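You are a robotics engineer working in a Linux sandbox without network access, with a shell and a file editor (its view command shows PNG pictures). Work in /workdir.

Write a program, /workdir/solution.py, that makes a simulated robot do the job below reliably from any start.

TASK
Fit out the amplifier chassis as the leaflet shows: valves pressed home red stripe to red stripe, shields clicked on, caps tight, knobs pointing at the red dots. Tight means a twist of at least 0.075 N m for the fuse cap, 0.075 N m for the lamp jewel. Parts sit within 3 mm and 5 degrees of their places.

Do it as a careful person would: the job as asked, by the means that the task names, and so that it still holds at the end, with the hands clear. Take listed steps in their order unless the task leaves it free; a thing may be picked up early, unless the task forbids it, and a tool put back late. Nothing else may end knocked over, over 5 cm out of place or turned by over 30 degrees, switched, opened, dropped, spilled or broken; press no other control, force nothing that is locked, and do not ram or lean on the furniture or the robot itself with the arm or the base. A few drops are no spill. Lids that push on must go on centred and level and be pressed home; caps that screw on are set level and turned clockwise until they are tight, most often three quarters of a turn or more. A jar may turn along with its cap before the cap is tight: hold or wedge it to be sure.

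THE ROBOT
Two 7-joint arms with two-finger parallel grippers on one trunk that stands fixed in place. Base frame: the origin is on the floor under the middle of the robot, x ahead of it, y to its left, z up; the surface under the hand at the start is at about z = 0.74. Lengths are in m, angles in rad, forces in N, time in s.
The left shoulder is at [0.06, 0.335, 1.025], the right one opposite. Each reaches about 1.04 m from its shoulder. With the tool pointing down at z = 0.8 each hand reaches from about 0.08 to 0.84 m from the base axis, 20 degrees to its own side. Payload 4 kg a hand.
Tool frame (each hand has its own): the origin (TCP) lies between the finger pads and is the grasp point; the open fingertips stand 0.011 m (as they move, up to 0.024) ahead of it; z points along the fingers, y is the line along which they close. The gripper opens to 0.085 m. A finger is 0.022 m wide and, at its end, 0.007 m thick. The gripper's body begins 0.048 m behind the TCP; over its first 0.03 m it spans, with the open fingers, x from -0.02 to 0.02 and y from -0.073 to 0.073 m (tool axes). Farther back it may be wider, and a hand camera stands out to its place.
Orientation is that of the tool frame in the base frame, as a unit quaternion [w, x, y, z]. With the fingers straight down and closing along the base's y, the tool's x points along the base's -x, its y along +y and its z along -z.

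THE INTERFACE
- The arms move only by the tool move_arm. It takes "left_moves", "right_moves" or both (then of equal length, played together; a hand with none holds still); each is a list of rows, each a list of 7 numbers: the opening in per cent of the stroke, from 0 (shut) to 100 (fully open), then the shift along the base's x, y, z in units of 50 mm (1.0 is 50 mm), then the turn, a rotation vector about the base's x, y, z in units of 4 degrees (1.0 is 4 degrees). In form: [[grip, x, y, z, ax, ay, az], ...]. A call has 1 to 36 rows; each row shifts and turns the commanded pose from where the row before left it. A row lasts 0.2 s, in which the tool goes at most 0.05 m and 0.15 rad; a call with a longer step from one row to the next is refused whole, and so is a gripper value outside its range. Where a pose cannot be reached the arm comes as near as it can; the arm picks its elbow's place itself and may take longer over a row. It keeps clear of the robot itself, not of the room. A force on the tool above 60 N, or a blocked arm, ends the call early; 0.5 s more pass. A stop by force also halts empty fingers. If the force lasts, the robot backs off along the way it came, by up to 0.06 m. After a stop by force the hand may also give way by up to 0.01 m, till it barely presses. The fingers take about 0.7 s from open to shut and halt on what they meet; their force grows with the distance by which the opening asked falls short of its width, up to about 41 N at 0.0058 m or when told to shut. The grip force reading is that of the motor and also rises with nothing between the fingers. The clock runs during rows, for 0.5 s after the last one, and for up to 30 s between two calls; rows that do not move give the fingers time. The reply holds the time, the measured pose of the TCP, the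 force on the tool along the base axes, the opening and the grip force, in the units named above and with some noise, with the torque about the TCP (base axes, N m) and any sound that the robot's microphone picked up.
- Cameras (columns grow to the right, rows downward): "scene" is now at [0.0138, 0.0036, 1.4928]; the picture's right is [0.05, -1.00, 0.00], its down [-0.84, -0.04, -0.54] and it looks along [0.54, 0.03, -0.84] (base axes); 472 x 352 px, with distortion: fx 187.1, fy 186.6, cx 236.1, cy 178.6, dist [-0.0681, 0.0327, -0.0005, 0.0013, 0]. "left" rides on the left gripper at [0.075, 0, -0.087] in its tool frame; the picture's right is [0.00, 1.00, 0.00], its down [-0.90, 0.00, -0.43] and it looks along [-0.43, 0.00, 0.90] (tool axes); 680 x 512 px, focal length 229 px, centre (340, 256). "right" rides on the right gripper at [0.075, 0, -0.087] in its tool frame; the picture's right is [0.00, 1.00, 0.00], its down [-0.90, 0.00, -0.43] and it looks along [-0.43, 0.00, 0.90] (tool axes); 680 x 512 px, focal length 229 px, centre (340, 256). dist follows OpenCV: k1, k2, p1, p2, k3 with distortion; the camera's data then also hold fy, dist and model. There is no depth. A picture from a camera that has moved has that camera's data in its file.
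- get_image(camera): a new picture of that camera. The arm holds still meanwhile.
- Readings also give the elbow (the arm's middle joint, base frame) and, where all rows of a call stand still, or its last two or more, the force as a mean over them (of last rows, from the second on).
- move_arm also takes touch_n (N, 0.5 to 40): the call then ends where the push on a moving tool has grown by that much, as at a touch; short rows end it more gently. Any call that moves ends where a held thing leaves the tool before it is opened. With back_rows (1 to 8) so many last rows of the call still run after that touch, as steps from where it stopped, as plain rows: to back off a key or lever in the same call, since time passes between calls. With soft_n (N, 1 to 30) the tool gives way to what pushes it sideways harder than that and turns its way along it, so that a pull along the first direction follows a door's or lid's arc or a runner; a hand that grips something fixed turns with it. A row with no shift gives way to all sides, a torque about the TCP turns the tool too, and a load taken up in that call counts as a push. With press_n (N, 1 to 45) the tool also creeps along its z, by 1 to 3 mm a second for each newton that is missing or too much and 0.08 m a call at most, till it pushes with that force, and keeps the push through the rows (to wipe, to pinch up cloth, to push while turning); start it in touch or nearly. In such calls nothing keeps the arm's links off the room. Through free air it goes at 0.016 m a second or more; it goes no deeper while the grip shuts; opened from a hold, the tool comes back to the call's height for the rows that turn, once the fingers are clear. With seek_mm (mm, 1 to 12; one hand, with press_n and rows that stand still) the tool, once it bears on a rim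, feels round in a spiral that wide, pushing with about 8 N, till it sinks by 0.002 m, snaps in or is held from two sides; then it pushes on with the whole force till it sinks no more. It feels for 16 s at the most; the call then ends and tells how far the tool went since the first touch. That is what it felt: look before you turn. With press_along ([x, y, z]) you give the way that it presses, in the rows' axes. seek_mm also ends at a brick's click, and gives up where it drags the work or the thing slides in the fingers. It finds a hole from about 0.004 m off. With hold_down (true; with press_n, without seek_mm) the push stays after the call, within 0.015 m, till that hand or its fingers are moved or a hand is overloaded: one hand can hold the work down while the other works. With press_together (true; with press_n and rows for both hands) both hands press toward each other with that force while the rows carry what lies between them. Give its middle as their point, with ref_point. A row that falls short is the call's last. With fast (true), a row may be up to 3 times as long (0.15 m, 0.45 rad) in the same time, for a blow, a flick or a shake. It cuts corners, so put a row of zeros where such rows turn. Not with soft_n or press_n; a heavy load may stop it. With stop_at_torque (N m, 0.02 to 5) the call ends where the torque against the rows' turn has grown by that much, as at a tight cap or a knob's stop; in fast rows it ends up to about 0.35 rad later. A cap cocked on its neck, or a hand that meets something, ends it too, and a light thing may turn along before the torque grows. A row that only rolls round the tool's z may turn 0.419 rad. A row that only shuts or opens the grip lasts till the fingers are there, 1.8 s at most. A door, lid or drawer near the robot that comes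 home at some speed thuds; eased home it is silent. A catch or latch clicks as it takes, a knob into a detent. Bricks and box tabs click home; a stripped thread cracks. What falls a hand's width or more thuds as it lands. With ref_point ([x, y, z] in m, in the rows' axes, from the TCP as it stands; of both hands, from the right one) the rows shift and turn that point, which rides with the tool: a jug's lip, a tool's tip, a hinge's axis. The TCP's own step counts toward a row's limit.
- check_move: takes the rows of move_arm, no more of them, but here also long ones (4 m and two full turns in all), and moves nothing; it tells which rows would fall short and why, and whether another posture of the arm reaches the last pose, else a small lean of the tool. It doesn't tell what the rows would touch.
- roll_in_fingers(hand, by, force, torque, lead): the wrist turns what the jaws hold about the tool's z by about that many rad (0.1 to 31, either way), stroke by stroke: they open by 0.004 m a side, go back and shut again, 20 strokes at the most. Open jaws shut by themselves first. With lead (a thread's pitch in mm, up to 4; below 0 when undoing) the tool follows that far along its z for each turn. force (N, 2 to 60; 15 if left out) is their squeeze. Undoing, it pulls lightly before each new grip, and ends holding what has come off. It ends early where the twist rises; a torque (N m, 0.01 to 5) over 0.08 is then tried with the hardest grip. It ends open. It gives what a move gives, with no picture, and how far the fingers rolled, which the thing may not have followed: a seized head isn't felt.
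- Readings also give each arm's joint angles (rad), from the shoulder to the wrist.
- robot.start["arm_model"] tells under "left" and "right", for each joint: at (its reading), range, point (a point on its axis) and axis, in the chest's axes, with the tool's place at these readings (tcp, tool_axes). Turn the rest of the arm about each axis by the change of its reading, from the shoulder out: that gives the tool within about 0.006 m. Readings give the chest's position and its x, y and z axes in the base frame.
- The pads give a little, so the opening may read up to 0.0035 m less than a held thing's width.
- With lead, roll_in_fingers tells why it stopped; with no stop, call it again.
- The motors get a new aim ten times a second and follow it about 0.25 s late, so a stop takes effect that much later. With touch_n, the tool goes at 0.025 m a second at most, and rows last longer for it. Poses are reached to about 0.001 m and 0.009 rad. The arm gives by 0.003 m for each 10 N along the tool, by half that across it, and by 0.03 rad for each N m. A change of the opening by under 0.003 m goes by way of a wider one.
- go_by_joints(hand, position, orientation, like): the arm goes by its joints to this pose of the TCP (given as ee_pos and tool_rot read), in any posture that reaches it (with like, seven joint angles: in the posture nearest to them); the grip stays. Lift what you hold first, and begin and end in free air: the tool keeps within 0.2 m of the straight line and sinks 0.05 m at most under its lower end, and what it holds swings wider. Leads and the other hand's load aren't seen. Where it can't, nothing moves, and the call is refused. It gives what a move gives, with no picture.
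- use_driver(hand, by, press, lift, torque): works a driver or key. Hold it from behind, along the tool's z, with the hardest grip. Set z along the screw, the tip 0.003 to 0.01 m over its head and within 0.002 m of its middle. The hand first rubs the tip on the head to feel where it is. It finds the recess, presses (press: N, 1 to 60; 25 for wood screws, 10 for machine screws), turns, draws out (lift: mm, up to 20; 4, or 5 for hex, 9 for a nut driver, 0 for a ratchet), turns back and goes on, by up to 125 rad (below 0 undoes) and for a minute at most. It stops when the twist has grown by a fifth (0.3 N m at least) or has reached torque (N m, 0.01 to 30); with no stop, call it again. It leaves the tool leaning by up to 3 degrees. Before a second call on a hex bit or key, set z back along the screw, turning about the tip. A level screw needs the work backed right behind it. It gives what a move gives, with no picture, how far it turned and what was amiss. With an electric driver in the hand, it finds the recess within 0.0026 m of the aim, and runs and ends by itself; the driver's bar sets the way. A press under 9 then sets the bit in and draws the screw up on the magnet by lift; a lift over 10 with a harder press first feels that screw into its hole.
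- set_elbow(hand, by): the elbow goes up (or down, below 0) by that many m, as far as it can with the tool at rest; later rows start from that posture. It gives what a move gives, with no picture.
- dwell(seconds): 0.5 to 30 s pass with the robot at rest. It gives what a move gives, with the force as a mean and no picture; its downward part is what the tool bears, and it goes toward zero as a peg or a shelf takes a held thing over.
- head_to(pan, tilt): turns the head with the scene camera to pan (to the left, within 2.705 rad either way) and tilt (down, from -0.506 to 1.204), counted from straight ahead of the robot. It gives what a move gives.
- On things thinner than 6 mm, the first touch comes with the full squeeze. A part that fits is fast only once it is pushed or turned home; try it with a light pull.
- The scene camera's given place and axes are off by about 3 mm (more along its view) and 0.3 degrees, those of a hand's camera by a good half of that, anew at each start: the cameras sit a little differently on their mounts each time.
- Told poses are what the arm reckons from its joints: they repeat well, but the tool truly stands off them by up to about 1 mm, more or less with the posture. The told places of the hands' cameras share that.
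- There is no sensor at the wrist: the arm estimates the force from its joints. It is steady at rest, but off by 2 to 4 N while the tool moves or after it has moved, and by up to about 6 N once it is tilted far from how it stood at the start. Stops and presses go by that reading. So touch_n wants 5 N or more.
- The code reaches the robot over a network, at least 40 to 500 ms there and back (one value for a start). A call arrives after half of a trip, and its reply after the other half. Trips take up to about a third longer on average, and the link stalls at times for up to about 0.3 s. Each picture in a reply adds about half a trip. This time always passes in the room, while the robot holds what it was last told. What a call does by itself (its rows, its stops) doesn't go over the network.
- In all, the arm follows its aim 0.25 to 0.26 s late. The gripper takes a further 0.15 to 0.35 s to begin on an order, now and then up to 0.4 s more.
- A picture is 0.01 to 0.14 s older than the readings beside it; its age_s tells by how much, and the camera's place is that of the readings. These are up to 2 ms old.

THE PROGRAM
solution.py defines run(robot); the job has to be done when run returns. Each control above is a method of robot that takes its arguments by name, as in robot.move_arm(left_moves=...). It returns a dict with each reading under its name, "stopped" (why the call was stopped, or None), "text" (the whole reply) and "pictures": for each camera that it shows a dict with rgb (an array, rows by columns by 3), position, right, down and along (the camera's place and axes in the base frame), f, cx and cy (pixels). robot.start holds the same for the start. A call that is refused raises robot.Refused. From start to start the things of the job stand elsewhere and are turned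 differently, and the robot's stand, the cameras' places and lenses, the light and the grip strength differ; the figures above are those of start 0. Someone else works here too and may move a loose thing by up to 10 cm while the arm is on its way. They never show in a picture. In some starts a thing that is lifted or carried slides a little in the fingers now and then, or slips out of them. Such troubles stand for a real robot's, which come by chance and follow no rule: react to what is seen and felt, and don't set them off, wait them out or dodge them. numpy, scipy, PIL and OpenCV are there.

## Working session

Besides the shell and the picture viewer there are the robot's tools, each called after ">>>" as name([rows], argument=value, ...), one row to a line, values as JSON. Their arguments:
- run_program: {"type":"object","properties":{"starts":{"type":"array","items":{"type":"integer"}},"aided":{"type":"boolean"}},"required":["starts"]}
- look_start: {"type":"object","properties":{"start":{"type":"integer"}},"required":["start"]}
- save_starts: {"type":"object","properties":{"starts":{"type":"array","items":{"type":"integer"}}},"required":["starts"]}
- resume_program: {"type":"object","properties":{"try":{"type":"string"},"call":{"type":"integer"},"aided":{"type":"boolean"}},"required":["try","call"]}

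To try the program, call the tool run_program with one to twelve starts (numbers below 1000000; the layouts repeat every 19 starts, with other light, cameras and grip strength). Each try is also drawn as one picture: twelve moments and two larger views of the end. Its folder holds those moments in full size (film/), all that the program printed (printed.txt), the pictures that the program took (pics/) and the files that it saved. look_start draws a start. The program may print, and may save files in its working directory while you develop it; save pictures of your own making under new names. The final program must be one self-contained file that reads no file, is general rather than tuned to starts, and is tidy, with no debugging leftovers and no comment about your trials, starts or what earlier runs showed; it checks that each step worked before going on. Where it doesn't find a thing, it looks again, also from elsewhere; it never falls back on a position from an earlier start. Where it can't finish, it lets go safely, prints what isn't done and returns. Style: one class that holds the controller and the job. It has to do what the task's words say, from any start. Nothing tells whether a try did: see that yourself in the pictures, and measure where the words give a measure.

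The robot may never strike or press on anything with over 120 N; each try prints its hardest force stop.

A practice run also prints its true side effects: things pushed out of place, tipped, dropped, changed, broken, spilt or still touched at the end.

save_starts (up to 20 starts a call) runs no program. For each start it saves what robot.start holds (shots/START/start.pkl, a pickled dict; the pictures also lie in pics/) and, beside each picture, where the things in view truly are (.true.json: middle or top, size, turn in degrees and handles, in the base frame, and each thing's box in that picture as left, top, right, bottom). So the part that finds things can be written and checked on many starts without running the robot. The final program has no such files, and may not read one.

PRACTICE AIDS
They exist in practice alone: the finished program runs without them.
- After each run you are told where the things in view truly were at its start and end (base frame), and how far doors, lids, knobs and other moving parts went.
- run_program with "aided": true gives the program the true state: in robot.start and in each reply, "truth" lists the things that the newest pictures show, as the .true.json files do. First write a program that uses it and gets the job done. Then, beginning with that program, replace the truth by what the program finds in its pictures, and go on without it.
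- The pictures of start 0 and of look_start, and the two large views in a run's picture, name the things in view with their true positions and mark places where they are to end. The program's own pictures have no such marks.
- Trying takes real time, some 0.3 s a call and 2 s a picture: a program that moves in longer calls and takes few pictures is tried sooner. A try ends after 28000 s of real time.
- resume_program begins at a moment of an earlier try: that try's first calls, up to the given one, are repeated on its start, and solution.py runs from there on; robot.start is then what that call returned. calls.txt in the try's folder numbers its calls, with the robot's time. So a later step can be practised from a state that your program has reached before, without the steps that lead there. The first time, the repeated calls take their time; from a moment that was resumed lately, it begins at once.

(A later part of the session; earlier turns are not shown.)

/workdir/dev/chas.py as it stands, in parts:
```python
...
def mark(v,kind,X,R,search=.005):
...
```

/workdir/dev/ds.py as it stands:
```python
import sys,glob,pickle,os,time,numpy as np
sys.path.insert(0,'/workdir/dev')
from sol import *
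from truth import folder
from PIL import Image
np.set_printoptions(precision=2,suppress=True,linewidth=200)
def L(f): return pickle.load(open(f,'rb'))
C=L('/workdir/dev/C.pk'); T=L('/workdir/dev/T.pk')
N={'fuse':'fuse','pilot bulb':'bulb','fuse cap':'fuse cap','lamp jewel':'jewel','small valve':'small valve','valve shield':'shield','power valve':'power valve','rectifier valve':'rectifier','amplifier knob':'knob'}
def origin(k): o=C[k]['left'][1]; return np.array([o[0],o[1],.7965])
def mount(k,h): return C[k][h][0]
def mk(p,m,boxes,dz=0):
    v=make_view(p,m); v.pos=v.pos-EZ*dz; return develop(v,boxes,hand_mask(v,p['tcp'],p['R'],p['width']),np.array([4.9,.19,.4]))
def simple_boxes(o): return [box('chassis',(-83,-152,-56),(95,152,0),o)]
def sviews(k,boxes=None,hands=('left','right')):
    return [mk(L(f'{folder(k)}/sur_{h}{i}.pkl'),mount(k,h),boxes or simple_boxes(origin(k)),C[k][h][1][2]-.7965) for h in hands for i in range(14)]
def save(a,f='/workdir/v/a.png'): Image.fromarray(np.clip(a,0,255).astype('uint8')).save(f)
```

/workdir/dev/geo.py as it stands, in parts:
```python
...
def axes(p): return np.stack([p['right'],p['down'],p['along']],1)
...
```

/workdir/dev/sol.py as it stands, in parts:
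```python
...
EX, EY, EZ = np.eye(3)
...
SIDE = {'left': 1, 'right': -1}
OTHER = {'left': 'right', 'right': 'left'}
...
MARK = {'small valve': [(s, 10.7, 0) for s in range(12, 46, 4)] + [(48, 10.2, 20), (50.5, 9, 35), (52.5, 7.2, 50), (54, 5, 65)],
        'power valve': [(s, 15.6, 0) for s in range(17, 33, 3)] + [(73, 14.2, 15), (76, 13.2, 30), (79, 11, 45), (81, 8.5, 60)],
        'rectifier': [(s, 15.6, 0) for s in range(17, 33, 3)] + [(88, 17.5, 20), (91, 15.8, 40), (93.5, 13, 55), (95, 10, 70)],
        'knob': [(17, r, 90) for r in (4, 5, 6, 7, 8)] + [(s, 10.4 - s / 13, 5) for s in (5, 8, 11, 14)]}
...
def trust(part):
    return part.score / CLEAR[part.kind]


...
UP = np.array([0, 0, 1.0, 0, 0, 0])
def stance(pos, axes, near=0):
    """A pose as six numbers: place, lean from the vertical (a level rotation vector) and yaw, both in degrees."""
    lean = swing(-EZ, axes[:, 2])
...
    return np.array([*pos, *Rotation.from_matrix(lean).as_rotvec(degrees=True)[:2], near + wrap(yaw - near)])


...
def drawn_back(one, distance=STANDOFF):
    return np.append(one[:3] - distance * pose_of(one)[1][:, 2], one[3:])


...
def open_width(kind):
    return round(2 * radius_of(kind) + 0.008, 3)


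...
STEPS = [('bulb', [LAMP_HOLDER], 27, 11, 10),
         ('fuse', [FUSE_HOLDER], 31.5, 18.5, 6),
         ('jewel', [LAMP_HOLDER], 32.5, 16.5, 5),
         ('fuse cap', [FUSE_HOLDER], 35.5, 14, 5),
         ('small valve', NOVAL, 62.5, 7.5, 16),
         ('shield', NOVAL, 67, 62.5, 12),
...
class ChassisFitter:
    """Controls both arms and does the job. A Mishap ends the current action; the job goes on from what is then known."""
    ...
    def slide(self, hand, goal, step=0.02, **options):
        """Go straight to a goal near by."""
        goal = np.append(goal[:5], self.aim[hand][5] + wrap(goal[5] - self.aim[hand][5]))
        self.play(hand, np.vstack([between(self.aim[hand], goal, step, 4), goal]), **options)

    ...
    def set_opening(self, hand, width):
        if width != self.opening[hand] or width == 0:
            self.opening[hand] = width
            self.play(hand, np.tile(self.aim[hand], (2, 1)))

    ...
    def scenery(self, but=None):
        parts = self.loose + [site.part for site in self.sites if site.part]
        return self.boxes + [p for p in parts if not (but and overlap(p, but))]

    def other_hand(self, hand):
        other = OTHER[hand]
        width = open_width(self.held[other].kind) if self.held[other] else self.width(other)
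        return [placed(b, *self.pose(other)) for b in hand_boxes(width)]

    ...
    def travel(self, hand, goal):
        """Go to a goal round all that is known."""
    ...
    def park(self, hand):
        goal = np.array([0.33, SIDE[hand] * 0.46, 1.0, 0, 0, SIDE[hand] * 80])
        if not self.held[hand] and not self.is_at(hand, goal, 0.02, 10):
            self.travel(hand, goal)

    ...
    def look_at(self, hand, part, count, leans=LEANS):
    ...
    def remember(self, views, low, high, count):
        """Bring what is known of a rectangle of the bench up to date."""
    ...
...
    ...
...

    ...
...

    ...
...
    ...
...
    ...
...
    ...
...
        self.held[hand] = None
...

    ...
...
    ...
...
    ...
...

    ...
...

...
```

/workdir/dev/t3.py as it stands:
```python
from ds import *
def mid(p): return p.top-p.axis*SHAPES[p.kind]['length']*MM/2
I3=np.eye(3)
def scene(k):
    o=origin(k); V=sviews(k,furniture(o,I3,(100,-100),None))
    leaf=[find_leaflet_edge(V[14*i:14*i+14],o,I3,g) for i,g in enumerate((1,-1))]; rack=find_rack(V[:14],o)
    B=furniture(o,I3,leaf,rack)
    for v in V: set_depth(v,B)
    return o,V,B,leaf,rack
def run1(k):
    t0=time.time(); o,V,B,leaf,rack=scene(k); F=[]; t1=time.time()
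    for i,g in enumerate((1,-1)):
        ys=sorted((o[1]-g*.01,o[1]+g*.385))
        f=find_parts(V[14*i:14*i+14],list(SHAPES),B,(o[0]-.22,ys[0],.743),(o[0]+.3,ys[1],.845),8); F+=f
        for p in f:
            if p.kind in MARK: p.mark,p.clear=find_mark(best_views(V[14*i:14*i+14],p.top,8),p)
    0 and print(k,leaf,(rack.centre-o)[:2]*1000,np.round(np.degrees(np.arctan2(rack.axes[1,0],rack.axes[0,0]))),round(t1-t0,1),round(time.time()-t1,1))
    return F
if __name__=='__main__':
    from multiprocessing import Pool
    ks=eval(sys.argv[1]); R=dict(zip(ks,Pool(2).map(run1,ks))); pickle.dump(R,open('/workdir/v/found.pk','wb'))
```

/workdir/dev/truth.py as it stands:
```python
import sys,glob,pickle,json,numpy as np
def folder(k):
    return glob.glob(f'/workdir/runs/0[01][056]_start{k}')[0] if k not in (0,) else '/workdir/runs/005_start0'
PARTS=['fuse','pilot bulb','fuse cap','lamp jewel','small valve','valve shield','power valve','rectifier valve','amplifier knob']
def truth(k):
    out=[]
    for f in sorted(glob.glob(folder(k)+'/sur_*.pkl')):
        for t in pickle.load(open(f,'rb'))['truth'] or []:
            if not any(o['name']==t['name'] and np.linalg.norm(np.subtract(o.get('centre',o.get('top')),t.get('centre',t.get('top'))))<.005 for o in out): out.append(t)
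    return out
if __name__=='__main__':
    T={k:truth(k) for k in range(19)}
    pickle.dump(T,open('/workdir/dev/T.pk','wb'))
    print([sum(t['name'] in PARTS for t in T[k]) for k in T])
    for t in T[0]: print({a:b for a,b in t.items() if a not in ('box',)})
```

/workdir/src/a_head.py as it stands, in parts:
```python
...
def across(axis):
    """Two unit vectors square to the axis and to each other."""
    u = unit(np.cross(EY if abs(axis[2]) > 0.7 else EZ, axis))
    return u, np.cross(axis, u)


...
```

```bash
        kinds = [kind for kind in SHAPES if kind == 'thumb nut' or self.open_sites(kind)]
        found = find_parts(views, kinds, self.boxes, [*low, BENCH_Z + 0.003], [*high, BENCH_Z + 0.105], count)
        unseen = []
        for part in self.loose:
            middle = middle_of(part)
            near = best_views(views, middle, 7) if ((low < middle[:2]) & (middle[:2] < high)).all() else []
            again = settle(near, part, self.boxes) if len(near) > 1 else None
            if again and trust(again) > 0.75:
                found.append(again)
            elif not again or trust(again) > 0.5:
                unseen.append(part)
        found = strongest([p for p in found if trust(p) > 0.55 and self.may_be_loose(p)])
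        for part in found:
            part.mark = find_mark(best_views(views, part.top, 8), part)
        self.loose = strongest(found + [p for p in unseen if not any(trust(q) > 0.75 and overlap(p, q) for q in found)])

    def may_be_loose(self, part):
        """False for a part in its place, and for the pictures of parts on the leaflet."""
        x, y, _ = self.on_chassis(middle_of(part)) / MM
        fitted = any(overlap(part, site.part) for site in self.sites if site.part)
        return not fitted and not (x > 60 and abs(y) < 150) and not (x > 105 and self.leaflet[1] < y < self.leaflet[0])

    def furnish(self):
        self.boxes = furniture(self.origin, self.axes, self.leaflet, self.rack)

    def find_chassis(self):
        picture = self.robot.start['pictures']['scene']
        for pan, tilt in ((0, 0.9), (0.3, 1.05), (-0.3, 0.8), (None, None)):
            score, self.origin, yaw = spot_chassis(make_view(picture))
            if score > 0.75:
                self.axes = turn(EZ, yaw)
                return self.furnish()
            if pan is not None:
                for hand in SIDE:
                    self.slide(hand, np.append([0.33, SIDE[hand] * 0.46], self.aim[hand][2:]), 0.04)
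                self.robot.head_to(pan=pan, tilt=tilt)
                picture = self.picture('scene')
        raise Mishap('the chassis was not found')

    def calibrate_hand(self, hand):
        """Find the camera's mount, and where this arm takes the chassis to be. The first hand fixes the frame."""
        self.park(OTHER[hand])
        side, yaw = SIDE[hand], np.degrees(np.arctan2(self.axes[1, 0], self.axes[0, 0]))
        for x, z in ((-0.02, 0.09), (-0.04, 0.1), (-0.01, 0.12)):
            stances = [np.array([*(self.origin + self.axes @ [x, side * y, z]), side * lean, 0, side * spin])
                       for y, lean, spin in ((0, 0, 0), (-0.07, 0, 0), (0, 25, 0), (0, -25, 0), (0, 0, 180), (0.07, 0, 90))]
            pictures = self.tour(hand, stances, self.picture)
            result = calibrate(pictures, self.origin, yaw) if pictures else None
            if result:
                break
        else:
            raise Mishap('the sockets were not found')
        self.mount[hand], origin, yaw = result
        if not self.sites:
            self.lay_out(np.append(origin[:2], BENCH_Z + CHASSIS_HEIGHT), turn(EZ, yaw))
        self.offset[hand] = origin - self.origin
        self.aim[hand] = stance(*self.pose(hand))

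    def lay_out(self, origin, axes):
        self.origin, self.axes = origin, axes
        self.furnish()
        self.sites = [Record(kind=kind, top=origin + axes @ np.array([x, y, top]) * MM, axis=EZ, way=way * MM, force=force,
                             mark=axes @ EX * (1 if kind == 'knob' else -1) if kind in MARK else None,
                             part=None, done=False, tight=False, tries=0)
                      for kind, places, top, way, force in STEPS for x, y, _ in places]
        self.floor = plane_grid(np.append(origin[:2], BENCH_Z + 0.004), np.eye(3), 110, 180, CELL)
        self.clutter = np.ones(self.floor.shape[:2], np.float32)

    def survey(self, hand):
        """Look over this hand's half of the bench for the leaflet's edge, the rack and the parts."""
        self.park(OTHER[hand])
        side = SIDE[hand]
        stances = [np.array([*(self.origin + self.axes @ [x, side * y, 0.125]), 0, lean, side * yaw])
                   for x, y, lean, yaw in ((0, 0.31, -20, 50), (0.02, 0.39, 0, 90), (0.02, 0.245, 0, 270))]
        views = self.tour(hand, stances, self.snap)
        for view in views:
            set_depth(view, furniture(self.origin, self.axes, (100, -100), None))
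        self.leaflet[side < 0] = find_leaflet_edge(views, self.origin, self.axes, side)
        self.furnish()
        low = self.origin[:2] + [-0.22, min(-side * 0.01, side * 0.4)]
        high = low + [0.51, 0.41]
        views += self.look_over(hand, low, high, 11)
        self.rack = find_rack(views, self.origin) or self.rack
        self.furnish()
        for view in views:
            set_depth(view, self.boxes)
        self.remember(views, low, high, 8)

    def search(self, place):
        """Look round the place where a part was last known to be."""
        low, high = np.maximum(place[:2] - 0.14, self.origin[:2] - [0.22, 1]), place[:2] + 0.14
        self.remember(self.look_over(nearer_hand(place), low, high, 6), low, high, 4)

    def doubts_about(self, part):
        return sum(np.linalg.norm(middle_of(part) - place) < 0.008 for place in self.doubts)

    def inspect(self, hand, part):
        """The part as seen from near by, and those views."""
        views, middle = self.look_at(hand, part, 3), middle_of(part)
        self.remember(views, middle[:2] - 0.06, middle[:2] + 0.06, 2)
        same = [p for p in self.loose if p.kind == part.kind and overlap(p, part)]
        if not same:
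            if trust(part) > 0.8:
                self.missing.append(middle)
            raise Mishap(f'the {part.kind} is not there')
        fresh = settle(views, same[0], self.boxes)
        if trust(fresh) < max(0.88 - 0.07 * self.surveys, 0.67):
            self.doubts.append(middle_of(same[0]))
            raise Mishap(f'the {part.kind} is not plain to see')
        vars(same[0]).update(vars(fresh), mark=find_mark(views, fresh))
        return same[0], views

    # ------------------------------------------------------------ choosing

    def open_sites(self, kind):
        return [site for site in self.sites if site.kind == kind and not site.done]

    def pose_costs(self, hand, kind, pos, axes, things, cost=0, bound=np.inf, most=None):
        """What it costs to have the hand at each of these poses, and to come there and go again with open fingers."""
        ends = np.concatenate([pos, pos - STANDOFF * axes[:, :, 2], pos + STANDOFF * EZ])
        slack = leeway(hand, ends, np.tile(axes, (3, 1, 1))).reshape(3, -1).min(0)
        cost = cost + strain(slack) + (angle(axes[:, :, 2], -EZ) / 60) ** 2
        for who, goal in self.shunned:
            there, turned = pose_of(goal)
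            alike = np.einsum('pij,ij->p', axes, turned) > 1 + 2 * np.cos(np.radians(25))
            cost = cost + 2 * (who == hand) * alike * (np.linalg.norm(pos - there, axis=1) < 0.1)
        able = np.argsort(cost)[:most]
        able = able[cost[able] < bound]
        total = np.full(len(pos), np.inf)
        if len(able):
            sweep = pos[able] - np.multiply.outer(np.linspace(0, STANDOFF, 4), axes[able, :, 2])
            gaps = clearance(hand, hand_balls(open_width(kind)), sweep.reshape(-1, 3), np.tile(axes[able], (4, 1, 1)), things)
            total[able] = cost[able] + tightness(gaps.reshape(4, -1).min(0))
        return total

    def clutter_at(self, points):
        """For each row of points: the share of them that is low over a spot not seen to be bare bench."""
        cells = (points - self.floor[0, 0])[..., 1::-1] / CELL
        return (lookup(self.clutter, cells) * (points[..., 2] < BENCH_Z + 0.014)).mean(-1)

    def free_spots(self, but):
        """Two places on the bench in front of the chassis, within both hands' reach, with room round them."""
        spots = np.array([(self.origin[0] - x, y, BENCH_Z) for x in (0.145, 0.165) for y in np.arange(-0.16, 0.17, 0.02)])
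        ring = plane_grid(np.zeros(3), np.eye(3), 3, 3, 0.008).reshape(-1, 3)
        room = np.min([gap_to(thing, spots + 0.01 * EZ) for thing in self.scenery(but)], 0)
        order = spots[np.argsort(self.clutter_at(spots[:, None] + ring) - 20 * np.minimum(room, 0.055) + abs(spots[:, 1]))]
        return order[0], next(s for s in order if np.linalg.norm(s - order[0]) > 0.07)

    def plan_insertions(self, hand, grip, marks, things, bound):
        """For each open site and each direction that the mark may have in the hand: cost and pose of the tool there."""
        for site in self.open_sites(grip.kind):
            if site.part and any(thing is site.part for thing in things):
                continue
            pos, axes = tool_poses(grip, site.top, EZ)
            cost = 0.4 - 2 * SIDE[hand] * self.on_chassis(site.top)[1]
            if site.mark is not None and site.kind != 'knob':
                cost = cost + 0.8 * ramp(angle(axes[:, :, 0], site.mark), 60, 150)
            cost = self.pose_costs(hand, grip.kind, pos, axes, things, cost, bound)
            k = [cost.argmin()] if marks is None else (marks @ (site.mark @ axes).T).argmax(1)
            yield Record(way='insert', site=site, cost=cost[k], pos=pos[k], axes=axes[k])

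    def plan_sequels(self, hand, grip, marks, things, spots, bound=np.inf):
        """The ways to go on with a part in this grip. Marks lists the directions that its mark may have, if known."""
        kind, sequels = grip.kind, []
        for way, price in sorted(ways_on(grip).items(), key=lambda item: item[1]):
            plans = []
            if price >= bound:
                break
            if way == 'insert' and (marks is not None or kind not in MARK):
                plans = list(self.plan_insertions(hand, grip, marks, things, bound - price))
            elif way == 'pass':
                reach = [leeway(OTHER[hand], *tool_poses(grips(kind)[0], site.top + STANDOFF * EZ, EZ)).max()
                         for site in self.open_sites(kind)]
                plans = [Record(way=way, cost=np.array([0.6 + min(strain(max(reach)), 3)]))]
            elif way != 'insert':
                rests = [(s + EZ * length_of(kind), EZ) for s in spots] if way == 'stand' else [
                    (s + EZ * radius_of(kind) + axis * length_of(kind) / 2, axis) for s in spots for axis in (EX, -EX)]
                pos, axes = (np.concatenate(p) for p in zip(*(tool_poses(grip, *rest) for rest in rests)))
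                cost = self.pose_costs(hand, kind, pos[::3], axes[::3], things, 0, bound - price, 16)
                k = [cost.argmin()]
                plans = [Record(way=way, cost=cost[k], pos=pos[::3][k], axes=axes[::3][k])]
            for plan in plans:
                plan.cost = plan.cost + price
                bound = min(bound, plan.cost.max())
            sequels += plans
        return sequels

    def plan_grip(self, hands, parts, in_the_way=(), bound=np.inf):
        """The cheapest way for one of the hands to take one of the parts, counting what has to follow; or None."""
        kind, best = parts[0].kind, None
        spots, scenery = self.free_spots(parts[0]), [self.scenery(part) for part in parts]
        for least, _, grip in sorted((g.cost + min(ways_on(g).values()), k, g) for k, g in enumerate(grips(kind))):
            if least >= bound:
                break
            for hand, (part, things) in product(hands, zip(parts, scenery)):
                pos, axes = tool_poses(grip, part.top, part.axis)
                tips = fingertips(pos, axes, open_width(kind))
                digging = (tips[..., 2].min(1) < lowest(kind, part.top, part.axis) + 0.0008) & (not in_the_way)
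                cost = np.where(digging, np.inf, 3 * self.clutter_at(tips))
                cost = self.pose_costs(hand, kind, pos, axes, things + list(in_the_way), cost, bound - least)
                if not np.isfinite(cost).any():
                    continue
                cost += grip.cost + self.chance.uniform(0, 0.7 * self.doubts_about(part) + 1e-6, len(cost))
                marks = None if part.mark is None else part.mark @ axes
                for sequel in self.plan_sequels(hand, grip, marks, things, spots, bound - cost.min()):
                    total = cost + sequel.cost
                    if total.min() < bound:
                        bound, k = total.min(), total.argmin()
                        best = Record(cost=bound, hand=hand, part=part, grip=grip, pos=pos[k], axes=axes[k], way=sequel.way)
        return best

    # ------------------------------------------------------------ handling

    def grasp(self, plan, views, solids):
        """Take a part as planned, after a last look from just in front of it."""
        hand, part, kind = plan.hand, plan.part, plan.part.kind
        self.park(OTHER[hand])
        self.set_opening(hand, open_width(kind))
        self.travel(hand, drawn_back(stance(plan.pos, plan.axes)))
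        view = self.snap(hand)
        glimpse = polish([view], kind, middle_of(part), part.axis, None, 'shift', (0.6,))
        if trust(glimpse) < 0.55 and solids and not self.doubts_about(part):
            self.doubts.append(middle_of(part))
            raise Mishap(f'the {kind} seems to have been moved')
        views = views + [view, view]
        fresh = settle(views, part, solids) if solids else polish(views, kind, middle_of(part), part.axis, None, 'free', (1, 0.4))
        fresh.mark = find_mark(views, fresh)
        tilt = swing(part.axis, fresh.axis)
        goal = stance(middle_of(fresh) + tilt @ (plan.pos - middle_of(part)), tilt @ plan.axes)
        self.arrive(hand, drawn_back(goal, STANDOFF - 0.01))
        self.slide(hand, goal, 0.005, touch_n=8)
        if self.is_at(hand, goal, 0.004, 3):
            if self.read['stopped']:
                self.slide(hand, drawn_back(self.aim[hand], 0.001))
            self.set_opening(hand, 0)
            if 1.3 * radius_of(kind) < self.width(hand) < 2 * radius_of(kind) + 0.003:
                return self.note_hold(hand, fresh, plan.grip)
        self.doubts.append(middle_of(part))
        self.let_go(hand, kind)
        raise Mishap(f'the fingers missed the {kind}')

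    def note_hold(self, hand, part, grip):
        """Note how the part lies in the hand; the fingers have brought it into the plane between them."""
        pos, axes = self.pose(hand)
        held = placed(part, -axes.T @ pos, axes.T)
        held.top, held.axis = held.top * [1, 0, 1], unit(held.axis * [1, 0, 1])
        if held.mark is not None:
            held.mark = unit(held.mark - held.axis * (held.mark @ held.axis))
        held.slant, held.free, held.width, held.failed = grip.slant, grip.free, self.width(hand), []
        self.held[hand] = held

    def let_go(self, hand, kind):
        self.held[hand] = None
        self.set_opening(hand, open_width(kind))
        self.slide(hand, drawn_back(self.aim[hand]), 0.012)

    def pick_up(self, kind):
        parts = [p for p in self.loose if p.kind == kind and self.doubts_about(p) < 3]
        parts = sorted(parts, key=lambda p: 0.1 * self.doubts_about(p) - trust(p))[:len(self.open_sites(kind))]
        if not parts:
            self.doubts = []
            for hand in SIDE:
                self.survey(hand)
            self.surveys += 1
            return
        sure = [p for p in parts if trust(p) > 0.8] or parts[:1]
        astray = [p for p in sure if all(abs(self.on_chassis(middle_of(p))[:2]) < (0.095, 0.155))]
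        plan = self.plan_grip(SIDE, astray or sure)
        part, views = self.inspect(plan.hand, plan.part) if plan else self.inspect(nearer_hand(sure[0].top), sure[0])
        plan = self.plan_grip(SIDE, [part])
        if not plan:
            self.doubts.append(middle_of(part))
            raise Mishap(f'no grip on the {kind}')
        self.grasp(plan, views, self.boxes)
        self.loose = [p for p in self.loose if p is not part]
        self.slide(plan.hand, self.aim[plan.hand] + 0.03 * UP, 0.005, touch_n=15)

    def bring_on(self, hand):
        """Take the held part one step nearer to its place."""
        held = self.held[hand]
        self.park(OTHER[hand])
        marks = None if held.mark is None else held.mark[None]
        plans = self.plan_sequels(hand, held, marks, self.scenery(), self.free_spots(None), tried=held.failed)
        plan = min(plans, key=lambda p: p.cost[0])
        if not np.isfinite(plan.cost[0]):
            raise Mishap(f'no way on with the {held.kind}')
        held.failed.append(plan.way)
        if plan.way == 'insert':
            self.insert(hand, plan.site, plan.axes[0])
        elif plan.way == 'pass':
            self.pass_on(hand)
        else:
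            self.set_down(hand, stance(plan.pos[0], plan.axes[0]))

    def set_down(self, hand, goal):
        held = self.held[hand]
        self.travel(hand, goal + 0.018 * UP)
        self.slide(hand, goal - 0.004 * UP, 0.003, touch_n=5)
        part = placed(held, *self.pose(hand))
        part.top[2] += BENCH_Z - lowest(part.kind, part.top, part.axis)
        self.loose.append(Record(kind=part.kind, top=part.top, axis=part.axis, mark=part.mark, score=CLEAR[part.kind]))
        self.let_go(hand, held.kind)

    def plan_meeting(self, giver):
        """Where the giver should hold its part for the other hand to take it, and how that hand will."""
        held, meetings, best = self.held[giver], [], None
        for z, tilt in product((0.11, 0.16), (-45, -20, 0, 20, 45, 70, 90)):
            axis = turn(EX, SIDE[giver] * tilt) @ EZ
            middle = np.array([min(self.origin[0] - 0.13, 0.46), 0, BENCH_Z + z])
            pos, axes = tool_poses(held, middle + axis * length_of(held.kind) / 2, axis)
            cost = self.pose_costs(giver, held.kind, pos, axes, self.scenery(), 3 * z + ramp(SIDE[giver] * axes[:, 1, 2], -0.3, 0.3))
            meetings.append((cost.min(), stance(pos[cost.argmin()], axes[cost.argmin()])))
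        for cost, goal in sorted(meetings, key=lambda m: m[0]):
            hand = [placed(b, *pose_of(goal)) for b in hand_boxes(open_width(held.kind))]
            plan = self.plan_grip([OTHER[giver]], [placed(held, *pose_of(goal))], hand, (best[0] if best else 14) - cost, blind=True)
            if plan:
                best = cost + plan.cost, goal, plan
        if not best:
            raise Mishap(f'the {held.kind} cannot be passed on')
        return best[1:]

    def pass_on(self, giver):
        taker, held = OTHER[giver], self.held[giver]
        goal, plan = self.plan_meeting(giver)
        self.travel(giver, goal)
        part = placed(held, *self.pose(giver))
        lean = stance(plan.pos, plan.axes)[3:5]
        views = self.look_at(taker, part, 3, [lean, lean / 2, (0, 0), lean / 2 + (0, 25), lean / 2 - (0, 25)])
        part = max((polish(views, held.kind, middle_of(part) - d * part.axis, part.axis, None, 'free') for d in (0, 0.006)), key=trust)
        part.mark = find_mark(views, part)
        plan = self.plan_grip([taker], [part], self.other_hand(taker)) if trust(part) > 0.55 else None
        if not plan:
            raise Mishap(f'the {held.kind} cannot be taken over')
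        self.grasp(plan, views, None)
        self.let_go(giver, held.kind)

    def study_load(self, hand, view):
        """Note how the held part has slid and turned in the fingers."""
        held, (pos, axes) = self.held[hand], self.pose(hand)
        part = placed(held, pos, axes)
        seen = max((polish([view], held.kind, middle_of(part) - d * part.axis, part.axis, None, 'creep', (1.5, 0.5))
                    for d in (0, 0.005)), key=trust)
        if trust(seen) > 0.5:
            held.top = axes.T @ (seen.top - pos)
            mark = find_mark([view], polish([view], held.kind, middle_of(seen), seen.axis, None, 'shift', (0.4, 0.15)))
            if mark is not None and angle(mark, part.mark) < 25:
                held.mark = axes.T @ mark

    def seat_stance(self, hand, site, axes):
        """The tool's stance, turned about as these axes are, at which the held part sits in its place."""
        held = self.held[hand]
        axes = swing(axes @ held.axis, EZ) @ axes
        if site.mark is not None and held.mark is not None:
            axes = turn(EZ, bearing(site.mark) - bearing(axes @ held.mark)) @ axes
        return stance(site.top - axes @ held.top, axes)

    def insert(self, hand, site, axes):
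        self.travel(hand, self.seat_stance(hand, site, axes) + (site.way + 0.012) * UP)
        view = self.snap(hand)
        self.study_load(hand, view)
        seat = self.seat_stance(hand, site, axes)
        misses = [seen - self.origin - self.axes @ place for place, seen in sight_landmarks(view, self.origin, self.axes, 0.004)]
        if len(misses) > 1:
            seat[:2] += np.median(misses, 0)[:2]
        for twist in (0, 7, -7) if site.mark is not None and site.kind != 'knob' else (0, 0):
            goal = seat + [0, 0, 0, 0, 0, twist]
            self.arrive(hand, goal + (site.way + 0.005) * UP)
            if self.drive_home(hand, site, goal):
                return self.finish(hand, site)
        self.slide(hand, seat + (site.way + 0.012) * UP, 0.005)
        raise Mishap(f'the {site.kind} did not go in')

    def drive_home(self, hand, site, seat):
        """Lower the held part into its place and press it; returns whether it snapped in or went all the way."""
        def within(height):
            return self.snapped or self.pose(hand)[0][2] - seat[2] < height

        self.snapped = False
        self.slide(hand, seat - 0.004 * UP, 0.004, touch_n=6)
        if within(0.009) and not self.snapped:
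            self.press(hand, site.force)
        depth = 0.006 if site.kind in SCREWED else 0.0025
        if not within(depth):
            self.press(hand, site.force, seek_mm=3)
        return within(depth)

    def screw_down(self, hand):
        """Turn the cap between the fingers till the twist shows it tight."""
        self.held[hand] = None
        for _ in range(4):
            self.take_in(hand, self.robot.roll_in_fingers(hand=hand, by=12, force=15, torque=TIGHT, lead=1.0), False)
            self.opening[hand] = self.width(hand)
            if 'rose to the torque' in self.read['text']:
                return True
        return False

    def finish(self, hand, site):
        """Tighten the part if it screws on, let go of it and see how it sits."""
        site.part = Record(kind=site.kind, top=site.top, axis=EZ, mark=site.mark)
        site.tries += 1
        if site.kind in SCREWED:
            site.tight = self.screw_down(hand)
        self.let_go(hand, site.kind)
        self.check(site, [self.snap(hand)] + self.look_at(hand, site.part, 2))

    def check(self, site, views):
        """Measure the part at a site, and note whether it sits as it should."""
        fits = [polish(views, site.kind, middle_of(site) + dz * EZ, EZ, None, 'shift') for dz in (0, 0.006, 0.012)]
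        upright = max(fits, key=trust)
        leaning = polish(views, site.kind, middle_of(upright), EZ, None, 'free')
        part = leaning if leaning.score > upright.score + (0.02 if length_of(site.kind) > 0.05 else 0.1) else upright
        part.mark = find_mark(views, part)
        site.part, site.done = part, False
        if trust(part) < 0.5:
            site.part = None
            self.missing.append(site.top)
        else:
            off, slack = part.top - site.top, min(site.tries - 1, 2)
            turned = 0 if site.mark is None else 180 if part.mark is None else abs(wrap(bearing(part.mark) - bearing(site.mark)))
            site.done = (np.linalg.norm(off[:2]) < 0.002 + 0.0004 * slack and abs(off[2]) < 0.0016 + 0.0004 * slack
                         and turned < 2.5 + 0.7 * slack and (site.tight or site.kind not in SCREWED))

    def correct(self, site):
        """Take hold of a part that sits badly, and set it right in its place or lift it out for a new try."""
        plan = self.plan_grip(SIDE, [site.part])
        views = self.look_at(plan.hand if plan else nearer_hand(site.top), site.part, 3)
        self.check(site, views)
        if site.done or not site.part:
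            return
        plan = self.plan_grip(SIDE, [site.part])
        if not plan:
            raise Mishap(f'no grip on the {site.kind}')
        self.grasp(plan, views, None)
        hand, off = plan.hand, site.part.top - site.top
        if plan.way == 'insert' and site.tries % 3 and np.linalg.norm(off) < 0.006:
            seat = self.seat_stance(hand, site, plan.axes)
            self.slide(hand, np.concatenate([seat[:2], self.aim[hand][2:3], seat[3:]]))
            if off[2] > 0.001:
                self.press(hand, site.force + 4 * (site.kind not in SCREWED))
            self.finish(hand, site)
        else:
            site.part = None
            self.slide(hand, self.aim[hand] + (site.way + 0.012) * UP, 0.004, touch_n=35)

    # ------------------------------------------------------------ the steps

    def holder(self):
        return next((hand for hand in SIDE if self.held[hand]), None)

    def fit_all(self, kind):
        """Fill every site of this kind; returns whether that was achieved."""
        self.shunned = []
        for _ in range(24 + 6 * len(self.open_sites(kind))):
            misfits = [site for site in self.open_sites(kind) if site.part]
            try:
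                if self.holder():
                    self.bring_on(self.holder())
                elif self.missing:
                    self.search(self.missing.pop())
                elif misfits:
                    self.correct(misfits[0])
                elif self.open_sites(kind) and self.surveys < 5:
                    self.pick_up(kind)
                else:
                    break
            except (Mishap, self.robot.Refused) as trouble:
                print(f'{kind}: {trouble}')
        return not self.open_sites(kind)

    def do_job(self):
        self.find_chassis()
        for hand in SIDE:
            self.calibrate_hand(hand)
            self.survey(hand)
        self.surveys = 1
        for kind, *_ in STEPS:
            if not self.fit_all(kind):
                return

    def stand_clear(self):
        """Put down whatever is still held and take both hands away from the work."""
        for hand in sorted(SIDE, key=lambda h: bool(self.held[h])):
            try:
                if self.held[hand]:
                    plans = self.plan_sequels(hand, self.held[hand], None, self.scenery(), self.free_spots(None),
                                              tried=['insert', 'pass'] * 9)
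                    plan = min((p for p in plans if p.way in ('stand', 'lay')), key=lambda p: p.cost[0])
                    self.set_down(hand, stance(plan.pos[0], plan.axes[0]))
                self.park(hand)
            except (Mishap, self.robot.Refused) as trouble:
                print(f'{hand} hand: {trouble}')

    def run(self):
        try:
            self.do_job()
        except (Mishap, self.robot.Refused) as trouble:
            print(f'stopped: {trouble}')
        if self.boxes:
            self.stand_clear()
        left = [kind for kind, *_ in STEPS if self.open_sites(kind) or not self.sites]
        print('not done: ' + ', '.join(left) if left else 'all parts are fitted')


def run(robot):
    ChassisFitter(robot).run()
E
python3 - <<'E'
s=open('/workdir/src/e_job.py').read()
s=s.replace('''    def plan_sequels(self, hand, grip, marks, things, spots, bound=np.inf):
        """The ways to go on with a part in this grip. Marks lists the directions that its mark may have, if known."""
        kind, sequels = grip.kind, []
        for way, price in sorted(ways_on(grip).items(), key=lambda item: item[1]):
            plans = []
            if price >= bound:
                break
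            if way == 'insert' and (marks is not None or kind not in MARK):
''','''    def plan_sequels(self, hand, grip, marks, things, spots, bound=np.inf, tried=(), blind=False):
        """The ways to go on with a part in this grip. Marks lists the directions that its mark may have, if known."""
        kind, sequels = grip.kind, []
        for price, way in sorted((price + 2.5 * tried.count(way), way) for way, price in ways_on(grip).items()):
            plans = []
            if price >= bound:
                break
            if way == 'insert' and (marks is not None or kind not in MARK or blind):
''')
s=s.replace('''    def plan_grip(self, hands, parts, in_the_way=(), bound=np.inf):
        """The cheapest way for one of the hands to take one of the parts, counting what has to follow; or None."""''','''    def plan_grip(self, hands, parts, in_the_way=(), bound=np.inf, blind=False):
        """The cheapest way for one of the hands to take one of the parts, counting what has to follow; or None.

        A blind plan takes it that a mark not seen so far will turn out to lie well.
        """''')
s=s.replace("things, spots, bound - cost.min()):","things, spots, bound - cost.min(), blind=blind):")
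s=s.replace("plan = self.plan_grip(SIDE, astray or sure)","plan = self.plan_grip(SIDE, astray or sure, blind=True)")
s=s.replace("side, yaw = SIDE[hand], np.degrees(np.arctan2(self.axes[1, 0], self.axes[0, 0]))","side, yaw = SIDE[hand], bearing(self.axes[:, 0])")
open('/workdir/src/e_job.py','w').write(s)
s=open('/workdir/src/a_head.py').read()
s=s.replace('''def across(axis):''','''def bearing(v):
    return np.degrees(np.arctan2(v[1], v[0]))


def across(axis):''')
open('/workdir/src/a_head.py','w').write(s)
s=open('/workdir/src/d_plan.py').read()
s=s.replace('''    level = lean.T @ axes @ DOWN
    yaw = np.degrees(np.arctan2(level[1, 0], level[0, 0]))
''','''    yaw = bearing(lean.T @ axes @ -EX)
''')
s=s.replace("def plan_views(hand, targets, anchors, leans, heights, start, things, count):","def plan_views(hand, targets, anchors, leans, heights, floor, start, things, count):")
s=s.replace("stances = stances[leeway(hand, *poses_of(stances)) > 0.008]","stances = stances[(leeway(hand, *poses_of(stances)) > 0.008) & (stances[:, 2] > floor)]")
s=s.replace('''def fill(boxes):''','''def nearer_hand(point):
    return 'left' if point[1] > 0 else 'right'


def fill(boxes):''')
s=s.replace('''    chosen, at, at_roll, barred = [], start, posture(hand, *poses_of(start))[1][0], np.zeros(len(stances), bool)
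    for _ in range(count):
        travel = np.linalg.norm(stances[:, :3] - at[:3], axis=1) / 0.2 + abs(roll - at_roll) / 40
        travel += np.linalg.norm(stances[:, 3:5] - at[3:5], axis=1) / 20
        worth = np.log(np.linalg.det(known + gain)).mean(1) - (0.1 if len(anchors) == 1 else 0.015) * travel
''','''    chosen, at, barred = [], start, np.zeros(len(stances), bool)
    for _ in range(count):
        haste = 0.1 if len(anchors) == 1 else 0.005
        worth = np.log(np.linalg.det(known + gain)).mean(1) - haste * travel_times(hand, at, stances)
''')
s=s.replace("    known, roll = np.tile(np.float32(0.05 * np.eye(3)), (len(targets), 1, 1)), posture(hand, pos, axes)[1]\n","    known = np.tile(np.float32(0.05 * np.eye(3)), (len(targets), 1, 1))\n")
s=s.replace("known, at, at_roll = known + gain[k], stances[k], roll[k]","known, at = known + gain[k], stances[k]")
s=s.replace('''def plan_views(''','''def travel_times(hand, start, stances):
    roll = posture(hand, *poses_of(np.vstack([start, stances])))[1]
    steps = np.array(stances) - start
    return np.linalg.norm(steps[:, :3], axis=1) / 0.2 + np.linalg.norm(steps[:, 3:5], axis=1) / 20 + abs(roll[1:] - roll[0]) / 40


def short_tour(hand, start, stances):
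    """The stances in an order that always goes on to the nearest."""
    left, tour = list(stances), [start]
    while left:
        tour.append(left.pop(travel_times(hand, tour[-1], left).argmin()))
    return tour[1:]


def plan_views(''')
open('/workdir/src/d_plan.py','w').write(s)
E
sh dev/build.sh; python3 -m pyflakes dev/sol.py 2>&1 | head; grep -n "check_move" -r dev/*.py | grep -v sol.py | head -3; grep -h "in reach\|fall short\|falls short" runs/00[34]*/printed.txt | cut -c1-400 | sort | uniq | head -8
```

```text
python3.13: No module named pyflakes
dev/e2.py:25:    print(robot.check_move(right_moves=[[100,7,-5,-3,0,0,0]])['text'])
dev/e2.py:26:    print(robot.check_move(right_moves=[[100,0,0,0,0,0,-30]])['text'])
dev/e2.py:27:    r=robot.check_move(right_moves=[[100,0,0,0,0,-20,0]]); print(r)
every row is in reach
{'stopped': None, 'text': "right hand would fall short: row 1 (row 1: the arm would meet the robot's body; short by 0.0 m and 0.244 rad; no clear posture reaches the last pose from here; it does with the tool turned by [0.0, 0.262, 0.0] rad about the base axes)", 'right hand would fall short': "row 1 (row 1: the arm would meet the robot's body; short by 0.0 m and 0.244 rad; no clear posture reache
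```

```bash
cd /workdir; cat > dev/t7.py <<'E'
"""planning-only dry run on the stored layouts"""
from ds import *
import t3
class Fake:
    class Refused(Exception): pass
    def __init__(s,k):
        s.start=L(f'/workdir/shots/{k}/start.pkl'); s.r=dict(s.start); s.t=0
    def check_move(s,**k): return {'text':'every row is in reach'}
    def move_arm(s,left_moves=None,right_moves=None,**k):
        h,rows=('left',left_moves) if left_moves else ('right',right_moves); r=s.r=dict(s.r)
        for row in rows:
            assert np.linalg.norm(row[1:4])<=1 and np.linalg.norm(row[4:])*4<8.59,row
            w,x,y,z=r[h+'_tool_rot']; q=(Rotation.from_rotvec(np.array(row[4:])*4,degrees=True)*Rotation.from_quat([x,y,z,w])).as_quat()
            r[h+'_tool_rot']=q[[3,0,1,2]]; r[h+'_ee_pos']=np.array(r[h+'_ee_pos'])+np.array(row[1:4])*.05; r[h+'_gripper_width']=row[0]*.00085 or .02
        s.t+=.2*len(rows)+.8; r['stopped']=None; r['text']=''; return r
def prep(k):
    o,V,B,leaf,rack=t3.scene(k); F=[]
    f=ChassisFitter(Fake(k)); f.leaflet,f.rack=leaf,rack; f.lay_out(o,np.eye(3))
    for i,g in enumerate((1,-1)):
        low=o[:2]+[-.22,min(-g*.01,g*.4)]; f.remember(V[14*i:14*i+14],low,low+[.51,.41],8)
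    pickle.dump((o,leaf,rack,f.loose,f.clutter),open(f'/workdir/v/lay{k}.pk','wb'))
def load(k):
    o,leaf,rack,loose,cl=L(f'/workdir/v/lay{k}.pk'); f=ChassisFitter(Fake(k)); f.leaflet,f.rack=leaf,rack; f.lay_out(o,np.eye(3)); f.loose=loose; f.clutter=cl; f.surveys=1
    f.snap=lambda h:None; f.check_loads=lambda s:None
    return f
def dry(k):
    f=load(k); out=[]; t0=time.process_time()
    def take(plan):
        f.park(OTHER[plan.hand]); f.set_opening(plan.hand,open_width(plan.part.kind)); g=stance(plan.pos,plan.axes); f.travel(plan.hand,drawn_back(g)); f.slide(plan.hand,g); f.note_hold(plan.hand,plan.part,plan.grip)
    for kind,*_ in STEPS:
        s=''
        for it in range(14):
            try:
                h=f.holder()
                if h:
                    held=f.held[h]; f.park(OTHER[h])
                    plan=min(f.plan_sequels(h,held,None if held.mark is None else held.mark[None],f.scenery(),f.free_spots(None),tried=held.failed),key=lambda p:p.cost[0]); held.failed.append(plan.way)
                    if plan.way=='insert':
                        seat=f.seat_stance(h,plan.site,plan.axes[0]); f.travel(h,seat+(plan.site.way+.012)*UP); f.slide(h,seat); plan.site.part=Record(kind=kind,top=plan.site.top,axis=EZ); plan.site.done=True; f.let_go(h,kind); f.look_at(h,plan.site.part,2)
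                    elif plan.way=='pass':
                        g,p=f.plan_meeting(h); f.travel(h,g); le=stance(p.pos,p.axes)[3:5]; f.look_at(p.hand,p.part,3,[le,le/2,(0,0)])
                        if p.part.mark is None and kind in MARK: p.part.mark=across(p.part.axis)[0]
                        p=f.plan_grip([p.hand],[p.part],f.other_hand(p.hand)); take(p); f.let_go(h,kind); s+=f'[pass {np.round(g[3:5])} {p.grip.slant} {p.way} {p.cost:.1f}]'
                    else:
                        f.set_down(h,stance(plan.pos[0],plan.axes[0])); s+=f'[{plan.way}]'
                        if f.loose[-1].mark is None and kind in MARK: f.loose[-1].mark=across(f.loose[-1].axis)[0]
                elif f.open_sites(kind):
                    parts=sorted([p for p in f.loose if p.kind==kind and trust(p)>.7],key=lambda p:-trust(p))[:len(f.open_sites(kind))]
                    if not parts: s+=' NOPART'; break
                    t=time.process_time(); plan=f.plan_grip(SIDE,parts,blind=True); t=time.process_time()-t
                    if not plan: s+=f' NOPLAN({t:.0f}s)'; f.loose=[p for p in f.loose if p is not parts[0]]; break
                    if plan.cost>2 or plan.grip.slant or t>1: s+=f' {plan.hand[0]}{plan.grip.slant} {plan.way} {plan.cost:.1f} ({t:.0f}s)'
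                    f.look_at(plan.hand,plan.part,3); take(plan); f.loose=[p for p in f.loose if p is not plan.part]; f.slide(plan.hand,f.aim[plan.hand]+.03*UP)
                else: break
            except Mishap as e: s+=f' !{e}'
        f.held=dict.fromkeys(SIDE)
        if s: out.append(kind+':'+s)
    return f'{k} cpu {time.process_time()-t0:.0f} sim {f.robot.t:.0f} '+' | '.join(out)
if __name__=='__main__':
    from multiprocessing import Pool
    for r in Pool(2).imap(eval(sys.argv[1]),eval(sys.argv[2])):
        if r: print(r,flush=True)
E
export OMP_NUM_THREADS=1 OPENBLAS_NUM_THREADS=1; time python3 dev/t7.py prep "range(19)" && time python3 dev/t7.py dry "[0,2]"
```

```text
0 cpu 7 sim 644 knob: r0 stand 2.8 (1s)[stand]
2 cpu 23 sim 764 bulb: r65 lay 11.2 (1s)[lay] l90 pass 5.7 (0s)[pass [-45.  11.] 0 insert 2.6] | power valve: l20 insert 2.5 (0s) | rectifier: l90 pass 5.7 (1s)[pass [-45.  11.] 0 insert 1.1]
real	1m22.248s
user	2m34.726s
sys	0m0.849s

real	0m23.221s
user	0m29.056s
sys	0m1.341s
```

```bash
cd /workdir; export OMP_NUM_THREADS=1 OPENBLAS_NUM_THREADS=1; time python3 dev/t7.py dry "[1]+list(range(3,19))"
```

```text
1 cpu 8 sim 664 small valve: NOPART | knob: r0 stand 2.8 (1s)[stand]
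3 cpu 16 sim 788 bulb: r90 lay 9.5 (0s)[lay] r90 pass 5.2 (0s)[pass [45. 11.] 0 insert 2.7] | jewel: l45 stand 4.2 (1s)[stand] | rectifier: l90 pass 3.8 (0s)[pass [-45.  11.] 0 insert 0.9]
4 cpu 6 sim 622 
5 cpu 8 sim 719 power valve: l90 pass 4.2 (0s)[pass [-45.   0.] 0 insert 1.4] | rectifier: l90 pass 6.0 (0s)[pass [-45.  11.] 0 insert 0.8]
6 cpu 8 sim 688 shield: !no way there[stand]
7 cpu 369 sim 866 bulb: l90 lay 11.3 (0s)[lay] r90 pass 5.2 (0s)[pass [45. 11.] 0 insert 2.7] | power valve: l65 pass 5.1 (4s)[pass [-44.  10.] 20 pass 7.8][pass [25.  0.] 90 pass 4.6][pass [-20.  -0.] 45 pass 7.2] !no view of the power valve !no view of the power valve !no view of the power valve !no view of the power valve !no view of the power valve !no view of the power valve !no view of the power valve !no view of the power valve | rectifier: l90 pass 3.8 (0s)[pass [-45.  11.] 0 insert 1.1]
8 cpu 14 sim 754 jewel: r20 stand 3.4 (1s)[stand] | small valve: r90 pass 4.6 (0s) !no view of the small valve r90 pass 4.6 (0s)[pass [45. 11.] 0 insert 1.2] | power valve: !no way there | knob: l20 stand 3.6 (1s)[stand]
9 cpu 7 sim 679 shield: !no way there[stand]
10 cpu 6 sim 593 small valve: NOPLAN(1s)
11 cpu 8 sim 686 small valve: r45 stand 3.9 (1s)[stand] | knob: r0 insert 2.3 (0s)
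12 cpu 11 sim 741 small valve: l20 insert 1.9 (2s)[stand] l20 insert 2.6 (1s)[stand] | shield: r20 insert 2.5 (1s) | knob: r20 insert 2.9 (1s)
13 cpu 7 sim 618 bulb: NOPLAN(0s) | small valve: l90 pass 4.7 (0s)[pass [-45.   0.] 0 insert 1.4]
14 cpu 8 sim 673 rectifier: l20 insert 2.8 (0s)
15 cpu 8 sim 697 shield: !no way there[stand]
16 cpu 8 sim 711 shield: !no way there[stand] | rectifier: l90 pass 4.1 (0s)[pass [-45.  11.] 0 insert 0.8] | knob: l20 insert 2.8 (1s)
17 cpu 10 sim 669 bulb: r0 insert 5.1 (1s) | small valve: l20 insert 2.7 (2s) | shield: r20 insert 2.5 (0s) | power valve: l20 insert 2.5 (0s) | rectifier: l20 insert 2.4 (0s)
18 cpu 9 sim 630 fuse: r20 insert 3.2 (0s) | shield: r20 insert 2.5 (1s) r20 insert 2.5 (0s) | power valve: l20 insert 2.2 (1s) l20 insert 2.3 (0s) | rectifier: l20 insert 2.8 (0s)
real	6m32.367s
user	8m31.554s
sys	0m0.815s
```

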